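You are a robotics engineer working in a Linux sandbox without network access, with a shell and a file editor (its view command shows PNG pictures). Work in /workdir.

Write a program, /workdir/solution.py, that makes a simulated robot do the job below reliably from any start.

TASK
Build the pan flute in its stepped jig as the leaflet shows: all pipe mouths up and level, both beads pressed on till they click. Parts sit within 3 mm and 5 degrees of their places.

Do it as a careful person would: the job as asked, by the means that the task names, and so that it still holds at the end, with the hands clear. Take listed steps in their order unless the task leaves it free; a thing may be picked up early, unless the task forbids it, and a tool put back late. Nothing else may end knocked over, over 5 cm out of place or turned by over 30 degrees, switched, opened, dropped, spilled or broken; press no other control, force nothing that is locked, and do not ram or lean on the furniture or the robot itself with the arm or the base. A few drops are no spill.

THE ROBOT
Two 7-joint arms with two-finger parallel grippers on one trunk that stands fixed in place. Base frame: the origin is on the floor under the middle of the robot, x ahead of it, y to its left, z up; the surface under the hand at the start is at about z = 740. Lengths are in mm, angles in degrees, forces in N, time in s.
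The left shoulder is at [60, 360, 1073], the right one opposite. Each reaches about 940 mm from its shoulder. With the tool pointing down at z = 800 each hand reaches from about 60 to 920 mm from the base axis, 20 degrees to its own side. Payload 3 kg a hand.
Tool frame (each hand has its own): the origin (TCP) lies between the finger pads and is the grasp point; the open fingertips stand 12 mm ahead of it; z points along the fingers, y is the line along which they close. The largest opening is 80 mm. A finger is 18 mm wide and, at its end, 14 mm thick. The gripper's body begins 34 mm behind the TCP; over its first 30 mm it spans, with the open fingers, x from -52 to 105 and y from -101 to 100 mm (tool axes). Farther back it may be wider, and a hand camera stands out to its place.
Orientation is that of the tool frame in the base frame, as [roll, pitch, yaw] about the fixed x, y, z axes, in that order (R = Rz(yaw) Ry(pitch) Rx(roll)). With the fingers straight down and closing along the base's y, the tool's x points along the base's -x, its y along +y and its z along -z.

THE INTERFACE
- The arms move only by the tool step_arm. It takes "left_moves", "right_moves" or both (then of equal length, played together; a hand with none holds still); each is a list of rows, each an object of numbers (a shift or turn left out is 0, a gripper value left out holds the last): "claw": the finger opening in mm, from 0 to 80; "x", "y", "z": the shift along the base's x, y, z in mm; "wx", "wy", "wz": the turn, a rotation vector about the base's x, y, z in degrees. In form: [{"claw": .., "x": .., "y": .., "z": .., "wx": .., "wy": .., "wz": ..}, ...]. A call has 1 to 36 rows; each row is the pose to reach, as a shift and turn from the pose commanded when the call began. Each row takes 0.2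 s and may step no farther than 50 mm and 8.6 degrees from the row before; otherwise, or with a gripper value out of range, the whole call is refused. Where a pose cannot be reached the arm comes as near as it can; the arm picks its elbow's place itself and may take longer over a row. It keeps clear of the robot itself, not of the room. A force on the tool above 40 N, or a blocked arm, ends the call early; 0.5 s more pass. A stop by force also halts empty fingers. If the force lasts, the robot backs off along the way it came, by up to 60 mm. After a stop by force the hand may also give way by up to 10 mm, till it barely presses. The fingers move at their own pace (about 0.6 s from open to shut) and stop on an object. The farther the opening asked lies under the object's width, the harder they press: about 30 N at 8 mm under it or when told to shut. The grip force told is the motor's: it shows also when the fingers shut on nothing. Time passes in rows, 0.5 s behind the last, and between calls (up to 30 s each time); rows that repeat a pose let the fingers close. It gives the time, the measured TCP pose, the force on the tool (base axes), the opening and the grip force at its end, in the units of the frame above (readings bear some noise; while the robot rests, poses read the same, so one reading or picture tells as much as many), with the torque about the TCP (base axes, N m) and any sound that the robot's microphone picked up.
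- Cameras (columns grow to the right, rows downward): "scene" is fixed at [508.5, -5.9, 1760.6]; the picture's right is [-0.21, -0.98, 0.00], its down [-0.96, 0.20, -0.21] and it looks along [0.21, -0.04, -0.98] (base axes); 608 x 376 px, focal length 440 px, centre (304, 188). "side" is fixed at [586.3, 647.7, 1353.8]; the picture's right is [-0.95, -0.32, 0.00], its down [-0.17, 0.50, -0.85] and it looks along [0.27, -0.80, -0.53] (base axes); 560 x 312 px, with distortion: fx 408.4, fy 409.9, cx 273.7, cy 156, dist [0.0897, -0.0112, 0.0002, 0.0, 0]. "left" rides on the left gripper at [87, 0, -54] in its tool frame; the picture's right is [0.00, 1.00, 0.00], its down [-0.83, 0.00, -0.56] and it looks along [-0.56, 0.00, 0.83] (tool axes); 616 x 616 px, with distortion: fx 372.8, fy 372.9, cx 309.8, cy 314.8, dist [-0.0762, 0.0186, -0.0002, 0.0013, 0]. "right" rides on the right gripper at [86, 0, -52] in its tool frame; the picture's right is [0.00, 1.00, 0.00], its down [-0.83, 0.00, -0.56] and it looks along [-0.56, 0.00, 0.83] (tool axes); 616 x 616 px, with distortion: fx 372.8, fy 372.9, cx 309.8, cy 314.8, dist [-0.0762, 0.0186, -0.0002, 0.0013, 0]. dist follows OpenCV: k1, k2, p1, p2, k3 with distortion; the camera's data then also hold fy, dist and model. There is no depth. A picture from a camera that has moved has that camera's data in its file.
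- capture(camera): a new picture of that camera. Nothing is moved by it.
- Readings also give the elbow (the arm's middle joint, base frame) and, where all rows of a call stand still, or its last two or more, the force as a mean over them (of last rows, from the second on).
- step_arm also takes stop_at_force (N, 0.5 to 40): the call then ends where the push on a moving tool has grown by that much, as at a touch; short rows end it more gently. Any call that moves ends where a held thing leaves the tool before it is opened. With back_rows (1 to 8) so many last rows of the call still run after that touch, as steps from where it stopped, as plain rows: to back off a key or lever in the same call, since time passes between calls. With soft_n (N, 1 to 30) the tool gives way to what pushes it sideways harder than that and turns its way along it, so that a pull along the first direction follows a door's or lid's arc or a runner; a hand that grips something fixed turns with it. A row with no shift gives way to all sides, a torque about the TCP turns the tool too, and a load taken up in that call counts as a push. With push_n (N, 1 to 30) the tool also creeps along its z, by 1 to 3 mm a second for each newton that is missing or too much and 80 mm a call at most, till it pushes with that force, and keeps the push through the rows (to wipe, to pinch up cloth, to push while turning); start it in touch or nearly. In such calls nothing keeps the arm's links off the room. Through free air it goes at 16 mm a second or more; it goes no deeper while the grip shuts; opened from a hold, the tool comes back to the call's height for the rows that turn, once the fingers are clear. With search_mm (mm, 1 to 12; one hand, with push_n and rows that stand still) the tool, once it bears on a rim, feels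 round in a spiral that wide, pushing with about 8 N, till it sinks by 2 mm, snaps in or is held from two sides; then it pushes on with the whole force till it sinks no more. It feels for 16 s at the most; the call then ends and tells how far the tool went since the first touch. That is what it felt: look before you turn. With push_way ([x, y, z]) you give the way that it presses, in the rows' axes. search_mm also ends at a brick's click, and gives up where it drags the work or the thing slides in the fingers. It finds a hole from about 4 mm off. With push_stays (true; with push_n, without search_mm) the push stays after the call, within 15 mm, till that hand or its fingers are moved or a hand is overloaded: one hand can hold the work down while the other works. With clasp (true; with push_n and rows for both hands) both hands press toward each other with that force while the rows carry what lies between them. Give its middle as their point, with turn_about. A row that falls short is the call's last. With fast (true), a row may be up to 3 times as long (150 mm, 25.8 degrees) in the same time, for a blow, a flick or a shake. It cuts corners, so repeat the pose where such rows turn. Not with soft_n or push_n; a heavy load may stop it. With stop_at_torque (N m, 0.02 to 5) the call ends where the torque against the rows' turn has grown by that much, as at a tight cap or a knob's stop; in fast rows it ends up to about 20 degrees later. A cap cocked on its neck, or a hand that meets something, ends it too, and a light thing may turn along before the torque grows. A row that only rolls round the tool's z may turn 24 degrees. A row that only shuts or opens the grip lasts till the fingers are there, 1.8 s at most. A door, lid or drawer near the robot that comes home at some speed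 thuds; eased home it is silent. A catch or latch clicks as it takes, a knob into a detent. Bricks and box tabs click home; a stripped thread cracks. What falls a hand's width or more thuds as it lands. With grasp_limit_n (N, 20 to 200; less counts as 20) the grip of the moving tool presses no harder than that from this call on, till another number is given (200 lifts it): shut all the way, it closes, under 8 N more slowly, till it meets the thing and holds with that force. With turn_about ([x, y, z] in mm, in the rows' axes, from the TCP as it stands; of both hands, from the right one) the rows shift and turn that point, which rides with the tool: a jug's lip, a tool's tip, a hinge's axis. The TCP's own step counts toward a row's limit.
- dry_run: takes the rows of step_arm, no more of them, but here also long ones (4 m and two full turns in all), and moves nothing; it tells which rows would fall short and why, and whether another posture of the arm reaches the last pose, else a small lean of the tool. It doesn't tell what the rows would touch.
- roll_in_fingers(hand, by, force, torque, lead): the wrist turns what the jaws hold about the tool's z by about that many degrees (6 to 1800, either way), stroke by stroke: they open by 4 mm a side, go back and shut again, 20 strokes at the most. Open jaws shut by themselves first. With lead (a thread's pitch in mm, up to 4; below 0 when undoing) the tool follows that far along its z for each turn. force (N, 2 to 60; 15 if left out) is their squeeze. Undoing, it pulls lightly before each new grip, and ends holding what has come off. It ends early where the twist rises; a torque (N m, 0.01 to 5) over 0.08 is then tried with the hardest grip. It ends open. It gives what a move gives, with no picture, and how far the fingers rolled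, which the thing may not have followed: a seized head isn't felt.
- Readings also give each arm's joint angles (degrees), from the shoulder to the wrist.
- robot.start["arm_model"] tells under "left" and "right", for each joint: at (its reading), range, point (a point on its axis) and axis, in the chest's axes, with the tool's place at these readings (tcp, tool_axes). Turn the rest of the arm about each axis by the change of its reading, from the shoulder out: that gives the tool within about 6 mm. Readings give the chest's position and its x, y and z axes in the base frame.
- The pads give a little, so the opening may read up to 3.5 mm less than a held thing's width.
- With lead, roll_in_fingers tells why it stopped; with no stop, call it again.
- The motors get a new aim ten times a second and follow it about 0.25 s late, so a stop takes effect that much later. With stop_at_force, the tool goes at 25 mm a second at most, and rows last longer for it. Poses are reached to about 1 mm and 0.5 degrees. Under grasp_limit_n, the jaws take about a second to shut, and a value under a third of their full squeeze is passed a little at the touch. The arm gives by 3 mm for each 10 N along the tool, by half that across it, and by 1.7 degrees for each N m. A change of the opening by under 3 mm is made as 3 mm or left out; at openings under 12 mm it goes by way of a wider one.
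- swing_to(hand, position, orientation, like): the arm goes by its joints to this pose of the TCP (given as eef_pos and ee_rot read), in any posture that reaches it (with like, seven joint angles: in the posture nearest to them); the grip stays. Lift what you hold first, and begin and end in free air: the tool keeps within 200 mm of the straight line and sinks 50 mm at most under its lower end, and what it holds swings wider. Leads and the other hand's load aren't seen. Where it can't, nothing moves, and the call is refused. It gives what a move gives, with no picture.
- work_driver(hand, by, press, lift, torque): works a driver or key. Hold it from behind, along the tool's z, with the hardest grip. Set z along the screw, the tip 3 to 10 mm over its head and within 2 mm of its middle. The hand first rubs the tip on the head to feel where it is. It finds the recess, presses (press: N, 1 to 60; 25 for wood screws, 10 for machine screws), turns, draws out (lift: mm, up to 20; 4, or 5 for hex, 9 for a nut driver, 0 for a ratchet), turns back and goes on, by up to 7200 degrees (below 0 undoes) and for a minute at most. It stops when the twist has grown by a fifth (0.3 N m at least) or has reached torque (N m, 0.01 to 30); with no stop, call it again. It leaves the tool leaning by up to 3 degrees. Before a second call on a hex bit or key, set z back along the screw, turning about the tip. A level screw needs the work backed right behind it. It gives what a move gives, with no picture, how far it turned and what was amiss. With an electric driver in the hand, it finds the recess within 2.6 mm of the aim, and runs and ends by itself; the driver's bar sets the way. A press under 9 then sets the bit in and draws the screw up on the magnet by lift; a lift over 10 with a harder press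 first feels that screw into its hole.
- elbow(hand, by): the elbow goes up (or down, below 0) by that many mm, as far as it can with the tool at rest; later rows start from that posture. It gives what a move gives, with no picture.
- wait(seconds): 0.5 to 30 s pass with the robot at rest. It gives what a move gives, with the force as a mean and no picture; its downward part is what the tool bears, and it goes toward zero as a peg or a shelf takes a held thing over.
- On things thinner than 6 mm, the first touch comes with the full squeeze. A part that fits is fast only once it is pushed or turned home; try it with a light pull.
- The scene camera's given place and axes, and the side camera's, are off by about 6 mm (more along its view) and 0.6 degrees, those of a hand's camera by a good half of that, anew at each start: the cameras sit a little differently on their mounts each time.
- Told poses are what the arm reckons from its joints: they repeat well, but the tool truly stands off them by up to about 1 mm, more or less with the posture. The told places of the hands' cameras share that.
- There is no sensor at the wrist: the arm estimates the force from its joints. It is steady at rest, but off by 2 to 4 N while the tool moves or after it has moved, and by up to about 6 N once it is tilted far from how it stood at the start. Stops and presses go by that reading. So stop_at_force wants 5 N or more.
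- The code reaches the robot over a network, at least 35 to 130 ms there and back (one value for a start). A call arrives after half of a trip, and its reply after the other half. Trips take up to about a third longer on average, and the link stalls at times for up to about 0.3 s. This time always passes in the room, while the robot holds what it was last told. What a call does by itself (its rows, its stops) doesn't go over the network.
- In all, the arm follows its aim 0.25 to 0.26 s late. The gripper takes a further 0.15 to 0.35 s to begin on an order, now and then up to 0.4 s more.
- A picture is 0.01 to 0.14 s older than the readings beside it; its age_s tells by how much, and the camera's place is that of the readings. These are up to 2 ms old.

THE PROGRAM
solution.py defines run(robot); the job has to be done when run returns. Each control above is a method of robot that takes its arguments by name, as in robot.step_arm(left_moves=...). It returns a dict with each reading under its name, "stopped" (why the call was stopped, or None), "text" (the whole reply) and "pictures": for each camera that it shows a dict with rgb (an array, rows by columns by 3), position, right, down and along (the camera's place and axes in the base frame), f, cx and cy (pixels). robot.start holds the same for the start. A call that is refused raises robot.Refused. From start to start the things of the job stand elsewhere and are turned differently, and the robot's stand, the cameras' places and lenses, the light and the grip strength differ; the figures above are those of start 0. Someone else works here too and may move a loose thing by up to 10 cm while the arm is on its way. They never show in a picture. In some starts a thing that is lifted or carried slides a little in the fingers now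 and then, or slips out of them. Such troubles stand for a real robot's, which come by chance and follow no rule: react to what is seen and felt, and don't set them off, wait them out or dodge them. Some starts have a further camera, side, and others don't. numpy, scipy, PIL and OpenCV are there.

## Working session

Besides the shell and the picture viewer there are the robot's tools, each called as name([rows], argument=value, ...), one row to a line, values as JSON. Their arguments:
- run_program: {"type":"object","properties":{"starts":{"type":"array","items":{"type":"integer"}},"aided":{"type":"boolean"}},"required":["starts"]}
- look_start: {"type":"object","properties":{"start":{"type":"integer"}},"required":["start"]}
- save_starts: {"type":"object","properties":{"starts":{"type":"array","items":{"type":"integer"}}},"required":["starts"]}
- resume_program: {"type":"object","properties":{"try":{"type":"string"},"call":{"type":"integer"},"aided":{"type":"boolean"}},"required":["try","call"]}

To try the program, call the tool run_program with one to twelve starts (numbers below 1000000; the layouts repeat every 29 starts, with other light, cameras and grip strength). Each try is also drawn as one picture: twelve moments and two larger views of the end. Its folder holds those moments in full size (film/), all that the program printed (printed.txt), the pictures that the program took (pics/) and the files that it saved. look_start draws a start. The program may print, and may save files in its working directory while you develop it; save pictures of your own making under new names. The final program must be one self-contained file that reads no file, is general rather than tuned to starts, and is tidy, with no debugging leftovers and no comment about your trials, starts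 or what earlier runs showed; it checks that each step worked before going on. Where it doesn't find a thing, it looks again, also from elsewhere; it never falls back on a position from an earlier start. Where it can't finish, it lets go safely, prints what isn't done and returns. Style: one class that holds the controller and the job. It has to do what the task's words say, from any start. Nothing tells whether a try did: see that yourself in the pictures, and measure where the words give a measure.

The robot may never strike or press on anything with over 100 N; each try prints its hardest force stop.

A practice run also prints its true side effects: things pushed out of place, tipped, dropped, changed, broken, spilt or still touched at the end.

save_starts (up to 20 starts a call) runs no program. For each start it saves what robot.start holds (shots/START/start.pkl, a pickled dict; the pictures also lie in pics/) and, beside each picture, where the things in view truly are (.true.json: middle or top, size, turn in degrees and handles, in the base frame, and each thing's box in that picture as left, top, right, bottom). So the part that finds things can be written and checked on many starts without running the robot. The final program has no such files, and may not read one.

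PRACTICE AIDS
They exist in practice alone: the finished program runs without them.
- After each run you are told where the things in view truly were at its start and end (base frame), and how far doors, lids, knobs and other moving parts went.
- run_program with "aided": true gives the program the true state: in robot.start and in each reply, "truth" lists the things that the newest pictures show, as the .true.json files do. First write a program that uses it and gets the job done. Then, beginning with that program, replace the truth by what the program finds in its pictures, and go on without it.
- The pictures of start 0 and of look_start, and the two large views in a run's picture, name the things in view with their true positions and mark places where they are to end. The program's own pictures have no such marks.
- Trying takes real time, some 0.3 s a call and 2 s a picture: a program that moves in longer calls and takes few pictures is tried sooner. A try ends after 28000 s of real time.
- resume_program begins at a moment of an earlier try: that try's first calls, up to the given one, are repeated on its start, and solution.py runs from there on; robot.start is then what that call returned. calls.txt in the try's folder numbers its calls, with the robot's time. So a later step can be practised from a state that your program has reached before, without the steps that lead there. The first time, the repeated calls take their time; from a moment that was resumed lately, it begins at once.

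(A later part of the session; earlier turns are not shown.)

```bash
cd /workdir && sed -n 1130,1691p solution.py
```

```text
        """A view of the point from as near to the wanted side as the arm gets, in a list that may be empty.
        Yaw 0 looks away from the shoulder."""
        aside = 0.4 * distance if arm.held else 0
        yaw, eye = yaw + bearing(point - arm.points[0]), place(arm.camera, (aside, -aside / 2, distance))
        options = [(y, t) for y in range(-180, 180, 15) for t in range(-40, 31, 10)]
        poses = np.array([frame(point) @ tool_axes(y, t) @ frame(-eye) for y, t in options])
        screens = self.solids(arm.held, *without)
        costs = [abs(wrap(y - yaw)) / 20 + abs(t - tilt) / 12
                 + 15 * hidden(screens, np.array([point]), (pose @ arm.camera)[:3, 3])[0]
                 for (y, t), pose in zip(options, poses)]
        _, best = cheapest(arm, poses, np.array(costs), 80, self.solids(arm.held) + self.unseen, load=self.load(arm))
        if best is None:
            return []
        self.travel(arm, poses[best], None if arm.held else 80)
        return [self.look(arm)]

    def calibrate(self, arm):
        """Looks at the jig from several sides to learn how the camera sits on the hand. Gives the views."""
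        views, sightings, first = [], [], not any(a.calibrated for a in self.arms)
        known = self.jig.pose
        for yaw, tilt, distance in CALIBRATION_VIEWS:
            centre = place(self.jig.pose, (0, 0, 50))
            for view in self.view_of(arm, centre, distance, yaw, tilt, self.jig, *self.parts):
                views.append(view)
                guesses = [self.jig.pose]
                if first and not sightings:
                    guess = search([view], self.jig.rests, centre, 60, 3.0, [], 1)[0][2]
                    guesses = [guess, guess @ turn('z', 180)]
                found = max((fit([view], self.jig.shape, guess, (5, 5, 5, 0.5, 0.5, 1.5), self.solids(self.jig))
                             for guess in guesses), key=lambda f: f.support)
                if found.support > 0.5 and found.count > 100:
                    sightings.append(SimpleNamespace(told=view.told, seen=inverse(view.pose) @ found.pose,
                                                     information=found.information))
                    spread = (30, 30, 0.4, 0.05, 0.05, 5) if first else (0.7, 0.7, 0.4, 0.05, 0.05, 0.1)
                    arm.mount, self.jig.pose = solve_mount(sightings, upright(found.pose if first else known), spread)
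        if len(sightings) < 3:
            raise RuntimeError('the jig is not in sight')
        for view in views:
            view.pose = view.told @ arm.mount
        arm.calibrated, arm.jig = True, self.jig.pose
        return views

    def spot(self, thing, views, centre, radius, cell, tumbled=False):
        """Searches the views for the thing around the centre, and notes its pose if it is there.
        A thing that may have tumbled is looked for in all its rests, else only in its usual one."""
        others, least = self.solids(thing), 0.2 if thing.kind == 'pipe' else 0.3
        rests = thing.rests if tumbled else thing.rests[:1]
        places = search(views, rests, centre, radius, cell, others, 24) if views else []
        places = [(score, rest, ground @ rest.pose) for score, rest, ground in places
                  if self.possible(thing, ground @ rest.pose, 8 + cell)]
        best = least
        for score, rest, guess in places[:8]:
            spread = (cell, 0.4, 0.1) if not tumbled else (cell, 2.5, 3) if rest.loose else (cell, 0.7, 0.6)
            for alike in [np.eye(4)] + thing.alike * tumbled if score > max(0.3, best) else ():
                found = refit(views, thing, guess @ alike, spread, others)
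                colour = resemblance(views, rest.marks, found.pose @ inverse(rest.pose @ alike), others)
                merit = found.support * colour - 0.01 * spread[2]
                if (found.count >= 20 and found.support > 0.45 and colour > 1.4 * least and merit > best
                        and self.possible(thing, found.pose, 4 + cell / 2)
                        and not wrong_way_round(views, thing, found.pose, others)):
                    best, thing.pose, thing.lost = merit, found.pose, False
        return best > least

    def survey(self, rank):
        """Finds the jig (at the scene camera's guess of this rank), the other things and the bare table."""
        for arm in self.arms:
            self.park(arm)
        view = make_view(self.robot.capture(camera='scene')['pictures']['scene'])
        self.jig.pose, self.jig.lost = search([view], self.jig.rests, (650, 0), 400, 4.0, [], rank + 1)[rank][2], False
        views = self.calibrate(min(self.arms, key=lambda a: norm(a.points[0] - self.jig.pose[:3, 3])))
        centre, self.leaflets, yaws = self.jig.pose[:3, 3], [], range(0, 360, 4)
        for radius in (480, 750):
            leaflet = make_fixture('leaflet', leaflet_shape(), yaws)
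            if self.spot(leaflet, views, centre, radius, 8.0):
                self.leaflets.append(leaflet)
                yaws = heading(leaflet.pose) + np.arange(-28, 29, 4)
        if not self.spot(self.rack, views, centre, 420, 4.0):
            self.seek(self.rack)
        for part in self.parts:
            self.spot(part, views, *((self.rack.pose[:3, 3], 100, 2.0) if part.kind == 'pipe' else (centre, 450, 3.0)))
        self.unseen, self.ground = [], table_grid(centre, 80, CELL)
        wood = cv2.medianBlur(colour_map(views, 'table', self.ground, self.solids()), 5) > 0.35
        self.bare = np.pad((wood | (distance_to(self.solids(), self.ground) < 25))[1:-1, 1:-1], 1)

    def seek(self, thing):
        """Looks for a lost thing from several sides: where it was last, then all round the jig, then from near by."""
        arm, centre, views = self.hands()[0], self.jig.pose[:3, 3], []
        known, tumbled = thing.pose, thing.kind is not None
        last = centre if known is None else upright(known)[:3, 3]
        for point, distance, yaws in ((last, 340, (-50, 50)), (last, 340, (140, -140)), (centre, 480, (-60, 60)),
                                      (centre, 480, (150, -150, 0))):
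            for yaw in yaws:
                views += self.view_of(arm, point + 30 * UP, distance, yaw + 40 * self.vain_searches, -20, self.jig)
            if self.spot(thing, views[-4:], point, distance - 100, 3.0, tumbled):
                point, distance = middle(thing), 280 if arm.held else 170 + max(thing.shape.solids[0].half)
                along = bearing(thing.pose[:3, 2]) - bearing(point - arm.points[0])
                lying = thing.kind == 'pipe' and abs(thing.pose[2, 2]) < 0.7
                sides = ((along + 25, 10), (along + 205, 10)) if lying else ((-70, -10), (70, -10))
                near = [view for yaw, tilt in sides for view in self.view_of(arm, point, distance, yaw, tilt, thing)]
                if self.spot(thing, near + views[-1:], point, 24, 2.0, tumbled):
                    return
                thing.pose, thing.lost = known, True
        self.vain_searches += 1
        raise RuntimeError(f'the {thing.name} is nowhere to be seen')

    def confirm(self, part, view, spread=(2, 0.7, 0.4)):
        """Measures a resting part anew, if the view shows its place. Tells whether it is there; if not, it is lost."""
        found = refit([view], part, part.pose, spread, self.solids(part))
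        if found.count >= 20:
            part.lost = found.support < (0.42 if part.kind == 'bead' else 0.55)
            part.pose = part.pose if part.lost else found.pose
        return not part.lost

    def inspect(self, arm, view):
        """Measures how the held part sits in the fingers, and notes it if it has slid."""
        part, tool, solids = arm.held, self.pose(arm), self.solids(arm.held)
        before, pivot = tool @ arm.anchor, inverse(arm.anchor)
        close = found = fit([view], part.shape, before, (0.7, 0.8, 0.6, 0.7, 0.3, 0.7), solids, pivot)
        best = close.support + 0.04 + 8 / max(close.count, 30)
        for drop in (0,) if close.support > 0.65 else (0, 8, 16, 24, 32):
            slid = fit([view], part.shape, shift(z=-drop) @ before, (4, 1, 4, 1.5, 6, 1.5), solids, pivot)
            if slid.support - 0.002 * drop > best and slid.count > close.count / 2:
                best, found = slid.support - 0.002 * drop, slid
        if found.support < (0.48 if part.kind == 'pipe' else 0.33):
            raise RuntimeError(f'the {part.name} is not in the fingers as it was')
        arm.grip, part.pose = inverse(tool) @ found.pose, found.pose
        if found is not close:
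            arm.anchor = arm.grip

    def sight_jig(self, arm, views):
        """Measures the jig, with what is seated in it, as these views have it."""
        done = [part for part in self.parts if part.done]
        whole = joined([thing.shape for thing in [self.jig] + done], [np.eye(4)] + [part.seat for part in done])
        others = self.solids(self.jig, arm.held, *done)
        found = fit(views, whole, arm.jig, (1.0, 1.0, 0.8, 0.12, 0.12, 0.2), others, shift(z=POST))
        if found.count >= 100 and found.support > 0.55 and norm((found.pose - arm.jig)[:3, 3]) < 4:
            self.jig.pose = found.pose
            for part in done:
                part.pose = self.seat_of(part)

    # ------------------------------------------------------------ planning

    def plan(self, part, holds, goals, entry, start=None, bound=np.inf):
        """A good hand and hold to take the part from the start (or where it is) to one of the goals, or None."""
        start, goals = grounded(part, part.pose) if start is None else start, np.reshape(goals, (-1, 1, 4, 4))
        solids, best, enough = self.solids(part), SimpleNamespace(cost=bound, arm=None), bound
        tools = part.turns @ np.array([hold.pose for hold in holds])[:, None]
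        least = slant(start @ tools).min(1) + slant(goals[0] @ tools).min(1) + [hold.cost for hold in holds]
        for k in np.argsort(least):
            hold, gap = holds[k], holds[k].width + SPARE
            if least[k] >= enough:
                break
            if gap_to(part.shape.solids, place(hold.pose, hand_skin(gap)[1])) < 4:
                continue
            picks = (start @ tools[k, :, None] @ hold.rolls).reshape(-1, 4, 4)
            puts = (goals @ tools[k]).reshape(-1, 4, 4)
            costs = hold.cost + slant(picks) + np.resize(hold.roll_costs, len(picks)) + staleness(picks, part.misses)
            pads, eyes = (picks @ shift(z=6))[:, :3, 3].mean(0), (picks @ self.arms[0].camera)[:, :3, 3]
            costs += 2.5 * hidden(solids, eyes + HOVER * UP, pads) + 1.5 * hidden(solids, eyes, pads)
            for arm in self.hands():
                cost, pick = cheapest(arm, picks, costs + arm.parked + (not arm.calibrated), gap, solids, [HOVER * UP],
                                      best.cost - min((slant(puts) + stretch(arm, puts)).min(), 99))
                if pick is not None:
                    cost, put = cheapest(arm, puts, cost + slant(puts), gap, solids, [entry * UP], best.cost)
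                    if put is not None:
                        enough = (cost + least[k]) / 2
                        best = SimpleNamespace(cost=cost, arm=arm, hold=hold, roll=hold.rolls[pick % len(hold.rolls)],
                                               approach=inverse(start) @ picks[pick])
        return best if best.arm else None

    def effort(self, part, pose, built=True, bound=HARD):
        """The cost of taking a part at this pose with a plain hold; for a bead, by default, once all else is built."""
        solids = self.solids(part) if not built or part.kind != 'bead' else self.solids(*self.parts) + [
            s for other in self.parts if other.kind != 'bead' for s in moved(other.shape.solids, self.seat_of(other))]
        holds = [hold for hold in part.holds if hold.cost < 2]
        picks = (grounded(part, pose) @ part.turns @ np.array([hold.pose for hold in holds])[:, None]).reshape(-1, 4, 4)
        costs = np.repeat([hold.cost for hold in holds], len(part.turns)) + slant(picks)
        return min(cheapest(arm, picks, costs, holds[0].width + SPARE, solids, [HOVER * UP], bound)[0]
                   for arm in self.arms)

    def plan_push(self, arms, part, point, height, way):
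        """The best hand and pose to push the part along the way, with the shut fingers or the foot of a held pipe
        starting at this height over the point. Gives None if there is none."""
        axes = np.array([tool_axes(yaw, tilt) for yaw in range(0, 360, 15) for tilt in range(-40, 41, 8)])
        best = SimpleNamespace(cost=np.inf, arm=None)
        for arm in arms:
            load, solids = self.load(arm), self.solids(part, arm.held)
            tip, pusher = (arm.grip @ shift(z=6), load) if arm.held else (shift(z=12) @ turn('x', 180), hand_skin(0)[0])
            tools = frame(point) @ axes @ frame(-tip[:3, 3])
            tools[:, 2, 3] = height - (axes[:, 2, :3] @ pusher.T).min(1)
            eyes = (tools @ arm.camera)[:, :3, 3] + way + (HOVER - 20) * UP
            costs = slant(tools) + (lean(tools @ tip) / 16) ** 2 + arm.parked
            costs += 4 * hidden(solids, eyes, middle(part) + way)
            askew = abs((unit(way) @ tools[:, :3, :2]).prod(1))
            costs += norm(tools[:, :3, 0] - arm.aim[:3, 0], axis=1) + 4 * askew * (not arm.held)
            gap = round(self.gap(arm)) if arm.held else 0
            cost, k = cheapest(arm, tools, costs, gap, solids, [(HOVER - 20) * UP, way], best.cost, load)
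            if k is not None:
                best = SimpleNamespace(cost=cost, arm=arm, tool=tools[k], way=way)
        return best if best.arm else None

    def plan_topple(self, bar, pose):
        """The push that lays a bar on its underside, if it lies on its side and has room to fall."""
        for side in (-1,) if bar is self.parts[0] else (-1, 1):
            way, centre = side * unit(pose[:3, 2] * (1, 1, 0)), middle(bar, pose)
            fallen = shift(*(centre + 24 * way)[:2], TABLE) @ turn('z', heading(pose))
            points = place(fallen, skin(bar.shape.solids, 5.0))
            if gap_to(self.solids(bar), points) > 4 and self.on_table(points):
                push = self.plan_push(self.hands(), bar, centre - 29 * way, centre[2] + 5, 42 * way + 6 * UP)
                if push:
                    return push
        return None

    def plan_stroke(self, arm, part, pose, step):
        """The push that shifts a part from this pose by the step, or None."""
        way, across = unit(step), unit(np.cross(UP, step))
        start, solids = middle(part, pose), self.solids(part, arm.held)
        points = place(grounded(part, pose), skin(part.shape.solids, 4.0))
        rear = ((start - points) @ way)[abs((points - start) @ across) < 10].max()
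        radius, sideways = (8, (0,)) if arm.held else (11.5, (0, -7, 7))
        behind = start - (RUN_UP + rear + radius) * way + np.outer(sideways, across)
        room = np.minimum(distance_to(solids, behind + 3 * UP), 14)
        if (room.max() < 10 or not self.on_table(points + step + 10 * way)
< truncated lines 224-259 >
...turn plan.cost if plan else np.inf

    def free_places(self, part, stand):
        """Poses in which the part can rest so on bare table, and from which it is easy to go on."""
        free = self.bare & (distance_to(self.solids(part), self.ground + 8 * UP) > 0)
        room = cv2.distanceTransform(free.astype(np.uint8), cv2.DIST_L2, 5) * CELL
        reach = np.min([norm((self.ground - arm.points[0])[..., :2], axis=-1) for arm in self.arms], 0)
        handy = -norm(self.ground - self.jig.pose[:3, 3], axis=-1) / 10 - np.maximum(abs(reach - 540) - 130, 0) / 3
        yaws = heading(self.jig.pose) + np.arange(0, 360, 30 if part.kind == 'bar' or lean(stand) > 1 else 360)
        scores = []
        for yaw in yaws:
            cells = np.rint(place(turn('z', yaw) @ stand, skin(part.shape.solids, 20.0))[:, :2] / CELL).astype(int)
            least = np.min([np.roll(room, -cell, (0, 1)) for cell in np.unique(cells, axis=0)], 0)
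            scores.append(np.where(least > 24, np.minimum(least, 70) + handy, -np.inf))
        scores, places, bound = np.array(scores), [], np.inf
        while np.isfinite(scores.max()) and len(places) < (20 if bound < np.inf else 60):
            k, i, j = np.unravel_index(scores.argmax(), scores.shape)
            scores[k, norm(self.ground - self.ground[i, j], axis=-1) < 60] = -np.inf
            pose = frame(self.ground[i, j]) @ turn('z', yaws[k]) @ stand
            places.append((self.onward_cost(part, pose, bound), pose))
            bound = min(bound, places[-1][0] + 2)
        return np.array([pose for cost, pose in places if cost < bound])

    # ------------------------------------------------------------ handling

    def pick(self, part, plan):
        arm, width, planned = plan.arm, plan.hold.width, part.pose
        self.use(arm)
        part.misses.append(planned @ plan.approach)
        self.travel(arm, shift(z=HOVER) @ planned @ plan.approach, width + SPARE)
        if not self.confirm(part, self.look(arm)) or offset(part, part.pose, planned)[0] > 4:
            part.misses.pop()
            raise RuntimeError(f'the {part.name} is not where it was')
        part.lost = True
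        self.descend(arm, part.pose @ plan.approach)
        self.confirm(part, self.look(arm), (1, 0.7, 0.4))
        self.set_gap(arm, 0)
        if not -4 < self.gap(arm) - width < 2.5:
            part.lost = True
            self.set_gap(arm, max(self.gap(arm), width) + SPARE)
            raise RuntimeError(f'the fingers missed the {part.name}')
        part.misses.pop()
        grip = plan.roll @ inverse(self.pose(arm)) @ part.pose
        arm.anchor = arm.grip = shift(y=-(grip @ plan.approach @ inverse(plan.roll))[1, 3]) @ grip
        arm.held, arm.width, arm.origin, part.lost = part, width, part.pose, False
        self.rise(arm, HOVER)
        self.look(arm)
        if offset(part, arm.grip, grip)[0] > 5 and distance_to(moved(part.shape.solids, arm.grip), 5 * UP) > 0:
            self.set_down(arm, arm.origin)
            raise RuntimeError(f'the {part.name} slid to the very fingertips')

    def release(self, arm):
        """Lets go, lifts the hand and gives a view from there."""
        arm.held = None
        self.set_gap(arm, arm.width + SPARE)
        self.rise(arm, HOVER)
        return self.look(arm)

    def set_down(self, arm, places):
        """Lowers the held part at one of the places till it touches the table, and lets go."""
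        part = arm.held
        tools = (np.reshape(places, (-1, 1, 4, 4)) @ part.turns @ inverse(arm.grip)).reshape(-1, 4, 4)
        costs = slant(tools) + staleness(tools, part.misses) + norm(tools[:, :3, 0] - arm.aim[:3, 0], axis=1)
        _, best = cheapest(arm, shift(z=3) @ tools, costs, arm.width + SPARE, self.solids(part), [40 * UP])
        if best is None:
            raise RuntimeError(f'there is no place to set the {part.name} down')
        part.misses.append(tools[best])
        goal = tools[best] @ arm.grip
        self.travel(arm, shift(z=40) @ tools[best])
        with suppress(RuntimeError):
            self.look(arm)
        self.glide(arm, shift(z=36) @ goal @ inverse(arm.grip), 10)
        if not self.rise(arm, -60, 2.5, stop_at_force=6):
            raise RuntimeError('there is no table under the hand')
        part.misses.pop()
        part.pose = goal
        view = self.release(arm)
        part.lost = lean(goal) > 1 or not self.confirm(part, view, (2.5, 0.7, 0.4))

    def move_aside(self, part):
        """Moves the part to a free place, as nearly upright as the hands can. Tells whether they can at all."""
        if not self.plan(part, part.holds, grounded(part, part.pose), 0):
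            return False
        for stand in part.stands[:1 + (lean(part.pose) > 20)]:
            places = self.free_places(part, stand)
            plan = len(places) and self.plan(part, part.holds, places, 40)
            if plan:
                self.pick(part, plan)
                self.set_down(plan.arm, places)
                return True
        return False

    def push(self, plan):
        arm = plan.arm
        self.use(arm)
        self.travel(arm, shift(z=HOVER - 20) @ plan.tool, None if arm.held else 0)
        self.descend(arm, plan.tool)
        self.glide(arm, frame(plan.way) @ plan.tool, 5, stop_at_force=10)
        self.glide(arm, frame(-4 * unit(plan.way)) @ arm.aim)
        self.rise(arm, HOVER - 20)

    def topple(self, part):
        """Pushes over a bar that lies on its side. Tells whether it could."""
        plan = part.kind == 'bar' and lean(part.pose) > 50 and self.plan_topple(part, part.pose)
        if plan:
            part.lost = True
            self.push(plan)
        return bool(plan)

    def nudge(self, arm, part, toward):
        """Pushes a part by one short stroke and looks where it went. Tells whether this arm can do that."""
        step = (toward - middle(part)) * (1, 1, 0)
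        step *= min(1, STROKE / norm(step))
        plan = self.plan_stroke(arm, part, part.pose, step)
        if plan:
            self.push(plan)
            part.pose, part.lost = frame(step) @ part.pose, True
            if not self.confirm(part, self.look(arm), (5, 0.4, 0.1)):
                views = self.view_of(arm, middle(part), 280, 0, -10, part)
                if not any(self.confirm(part, view, (9, 0.4, 0.1)) for view in views):
                    self.seek(part)
        return bool(plan)

    def rake(self, arm, part):
        """Pushes a part toward where it is easy to take. Tells whether this arm has moved it."""
        stops, strokes, plans = [], 0, 0
        while strokes < 40 and plans < 4 and (stops or self.effort(part, part.pose) > HARD - 2):
            if not stops:
                stops, plans = self.plan_raking(arm, part), plans + 1
            if not stops:
                break
            distances = norm((np.array(stops) - middle(part))[:, :2], axis=1)
            if distances[0] < (4 if len(stops) == 1 else 9) or distances.argmin() > 0:
                stops.pop(0)
            elif self.nudge(arm, part, stops[0]):
                strokes += 1
            else:
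                stops = []
        return strokes > 0

    def press_home(self, arm, bead, clicks):
        """Pushes down on a bead, harder step by step, till there has been a click."""
        for force in (18, 24, 30):
            if self.clicks == clicks:
                self.play(arm, [arm.aim] * 4, push_n=force, push_way=[0, 0, -1])
        bead.clicked = self.clicks > clicks

    def seat(self, arm):
        """Carries the held part to the jig, lowers it into its place and lets go."""
        part, solids, clicks = arm.held, self.solids(arm.held), self.clicks
        tools = self.seat_of(part) @ part.turns @ inverse(arm.grip)
        _, best = cheapest(arm, shift(z=1) @ tools, slant(tools), arm.width + SPARE - 1, solids, [part.entry * UP])
        if best is None:
            raise RuntimeError(f'the hand cannot seat the {part.name} with this grip')
        beside = np.array([frame(y * self.jig.pose[:3, 1] + (part.entry + 6) * UP) @ tools[best] for y in (-32, 32, 0)])
        self.travel(arm, beside[cheapest(arm, beside, np.array([0, 0, 5.0]), arm.width, solids)[1] or 0])
        views = []
        for attempt in range(3):
            for height in (part.entry + 4, part.entry - 3):
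                views = views[:1] + [self.look(arm)]
                self.sight_jig(arm, views)
                goal = self.seat_of(part) @ part.turns[best] @ inverse(arm.grip)
                if goal[2, 3] + height > arm.aim[2, 3] + 2:
                    self.rise(arm, goal[2, 3] + height - arm.aim[2, 3])
                self.glide(arm, shift(z=height) @ goal, 10)
            self.glide(arm, shift(z=-4) @ goal, 4, stop_at_force=16)
            self.look(arm)
            if attempt and part.kind != 'pipe' and not self.seated(part):
                self.play(arm, [arm.aim] * 3, push_n=14, search_mm=4, push_way=[0, 0, -1])
                self.look(arm)
            if self.seated(part):
                break
            self.glide(arm, shift(z=part.entry + 4) @ goal, 10)
        else:
            raise RuntimeError(f'the {part.name} does not go into its place')
        if part.kind == 'bead':
            self.press_home(arm, part, clicks)
        self.check_seat(arm, part, self.release(arm))
        part.clicked = self.clicks > clicks

    def check_seat(self, arm, part, view):
        part.pose = self.seat_of(part)
        self.sight_jig(arm, [view])
        part.pose = self.seat_of(part)
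        part.lost = (not self.confirm(part, view, (1.2, 1.2, 1.0)) or not self.seated(part)
                     or wrong_way_round([view], part, part.pose, self.solids(part)))

    def press(self, bead):
        """Presses a bead that sits on its peg with the shut fingertips."""
        top, clicks = place(self.seat_of(bead), (0, 0, BEAD)), self.clicks
        plan = self.plan_push(self.hands(), bead, top, top[2] + 10, -10 * UP)
        if not plan:
            raise RuntimeError(f'no hand can press the {bead.name}')
        self.use(plan.arm)
        self.travel(plan.arm, shift(z=HOVER - 20) @ plan.tool, 0)
        self.descend(plan.arm, plan.tool)
        self.rise(plan.arm, -20, 2.5, stop_at_force=10)
        self.press_home(plan.arm, bead, clicks)
        home = self.pose(plan.arm)[2, 3] < plan.tool[2, 3] - 9.5
        self.rise(plan.arm, HOVER)
        bead.clicked = self.clicks > clicks or home
        self.check_seat(plan.arm, bead, self.look(plan.arm))

    # ------------------------------------------------------------ the job

    def attempt(self, step, *arguments):
        """Runs a step and tells whether it went well. If not, notes why and lifts the hands clear."""
        try:
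            step(*arguments)
            return True
        except (RuntimeError, self.robot.Refused) as trouble:
            self.trouble = trouble
        for arm in self.arms:
            with suppress(RuntimeError, self.robot.Refused):
                if self.pose(arm)[2, 3] < TABLE + 200:
                    self.rise(arm, max(HOVER, arm.held.entry + 10) if arm.held else HOVER)
        return False

    def free_bead(self, bead):
        """Moves a bead beforehand if the flute would be in the way of taking it, or notes that it is shut in."""
        late = self.effort(bead, bead.pose)
        if not (late > EASY and self.effort(bead, bead.pose, built=False) < late - 2 and self.move_aside(bead)):
            bead.shut_in = late > HARD

    def empty_hand(self, arm):
        """Sets the held part down: on a free place, or where it came from, or else on what is under the hand."""
        for stand in arm.held.stands + [None]:
            if arm.held:
                places = arm.origin if stand is None else self.free_places(arm.held, stand)
                if len(places):
                    self.attempt(self.set_down, arm, places)
        if arm.held:
            self.rise(arm, TABLE - self.pose(arm)[2, 3], 5, stop_at_force=6)
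            arm.held.lost = True
            self.release(arm)

    def advance(self, part):
        """Takes the next step toward having the part in its place."""
        if self.hands()[0].held:
            self.empty_hand(self.hands()[0])
        elif part.lost:
            self.seek(part)
        elif not self.seated(part):
            self.fetch(part)
        elif part.kind == 'bead' and not part.clicked:
            self.press(part)
        else:
            part.pose, part.done = self.seat_of(part), True

    def fetch(self, part):
        """Seats the part, or else brings it into a better position. On its way a pipe rakes out shut-in beads."""
        shut_in = [bead for bead in self.parts if part.kind == 'pipe' and bead.shut_in and not bead.lost]
        high_holds = [hold for hold in part.holds if hold.pose[2, 3] > 2 * part.shape.middle[2] - 4]
        plan = (shut_in and self.plan(part, high_holds, self.seat_of(part), part.entry)
                or self.plan(part, part.exact_holds, self.seat_of(part), part.entry))
        if plan:
            self.pick(part, plan)
            for bead in shut_in:
                self.rake(plan.arm, bead)
                bead.shut_in = self.effort(bead, bead.pose) > HARD
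            self.seat(plan.arm)
        elif not (self.topple(part) or self.move_aside(part) or any(self.rake(arm, part) for arm in self.hands())):
            part.lost = True
            raise RuntimeError(f'no hand can take the {part.name} from where it lies')

    def install(self, part):
        troubles = 0
        for _ in range(20):
            if not part.done and troubles < 6:
                troubles += not self.attempt(self.advance, part)
        return part.done

    def build(self):
        if not any(self.attempt(self.survey, rank) for rank in (0, 0, 1, 2)):
            return
        for part in self.parts:
            if part.lost:
                self.attempt(self.seek, part)
        for part in self.parts:
            if part.kind == 'bead' and not part.lost:
                self.attempt(self.free_bead, part)
        first, second = self.parts[-2:]
        if all(map(self.install, self.parts[:-2])):
            if not (first.lost or second.lost) and (first.pose - second.pose)[:3, 3] @ self.jig.pose[:3, 0] > 0:
                first.seat, second.seat = second.seat, first.seat
            self.install(first)
            self.install(second)

    def finish(self):
        """Leaves the hands empty and clear, and tells what is not done."""
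        for arm in self.hands():
            if arm.held:
                self.attempt(self.empty_hand, arm)
            self.attempt(self.park, arm)
        undone = [part.name for part in self.parts if not part.done]
        print(f"Not in place: {', '.join(undone)} ({self.trouble})." if undone else 'The pan flute is built.')


def run(robot):
    builder = FluteBuilder(robot)
    try:
        builder.build()
    finally:
        builder.finish()
```

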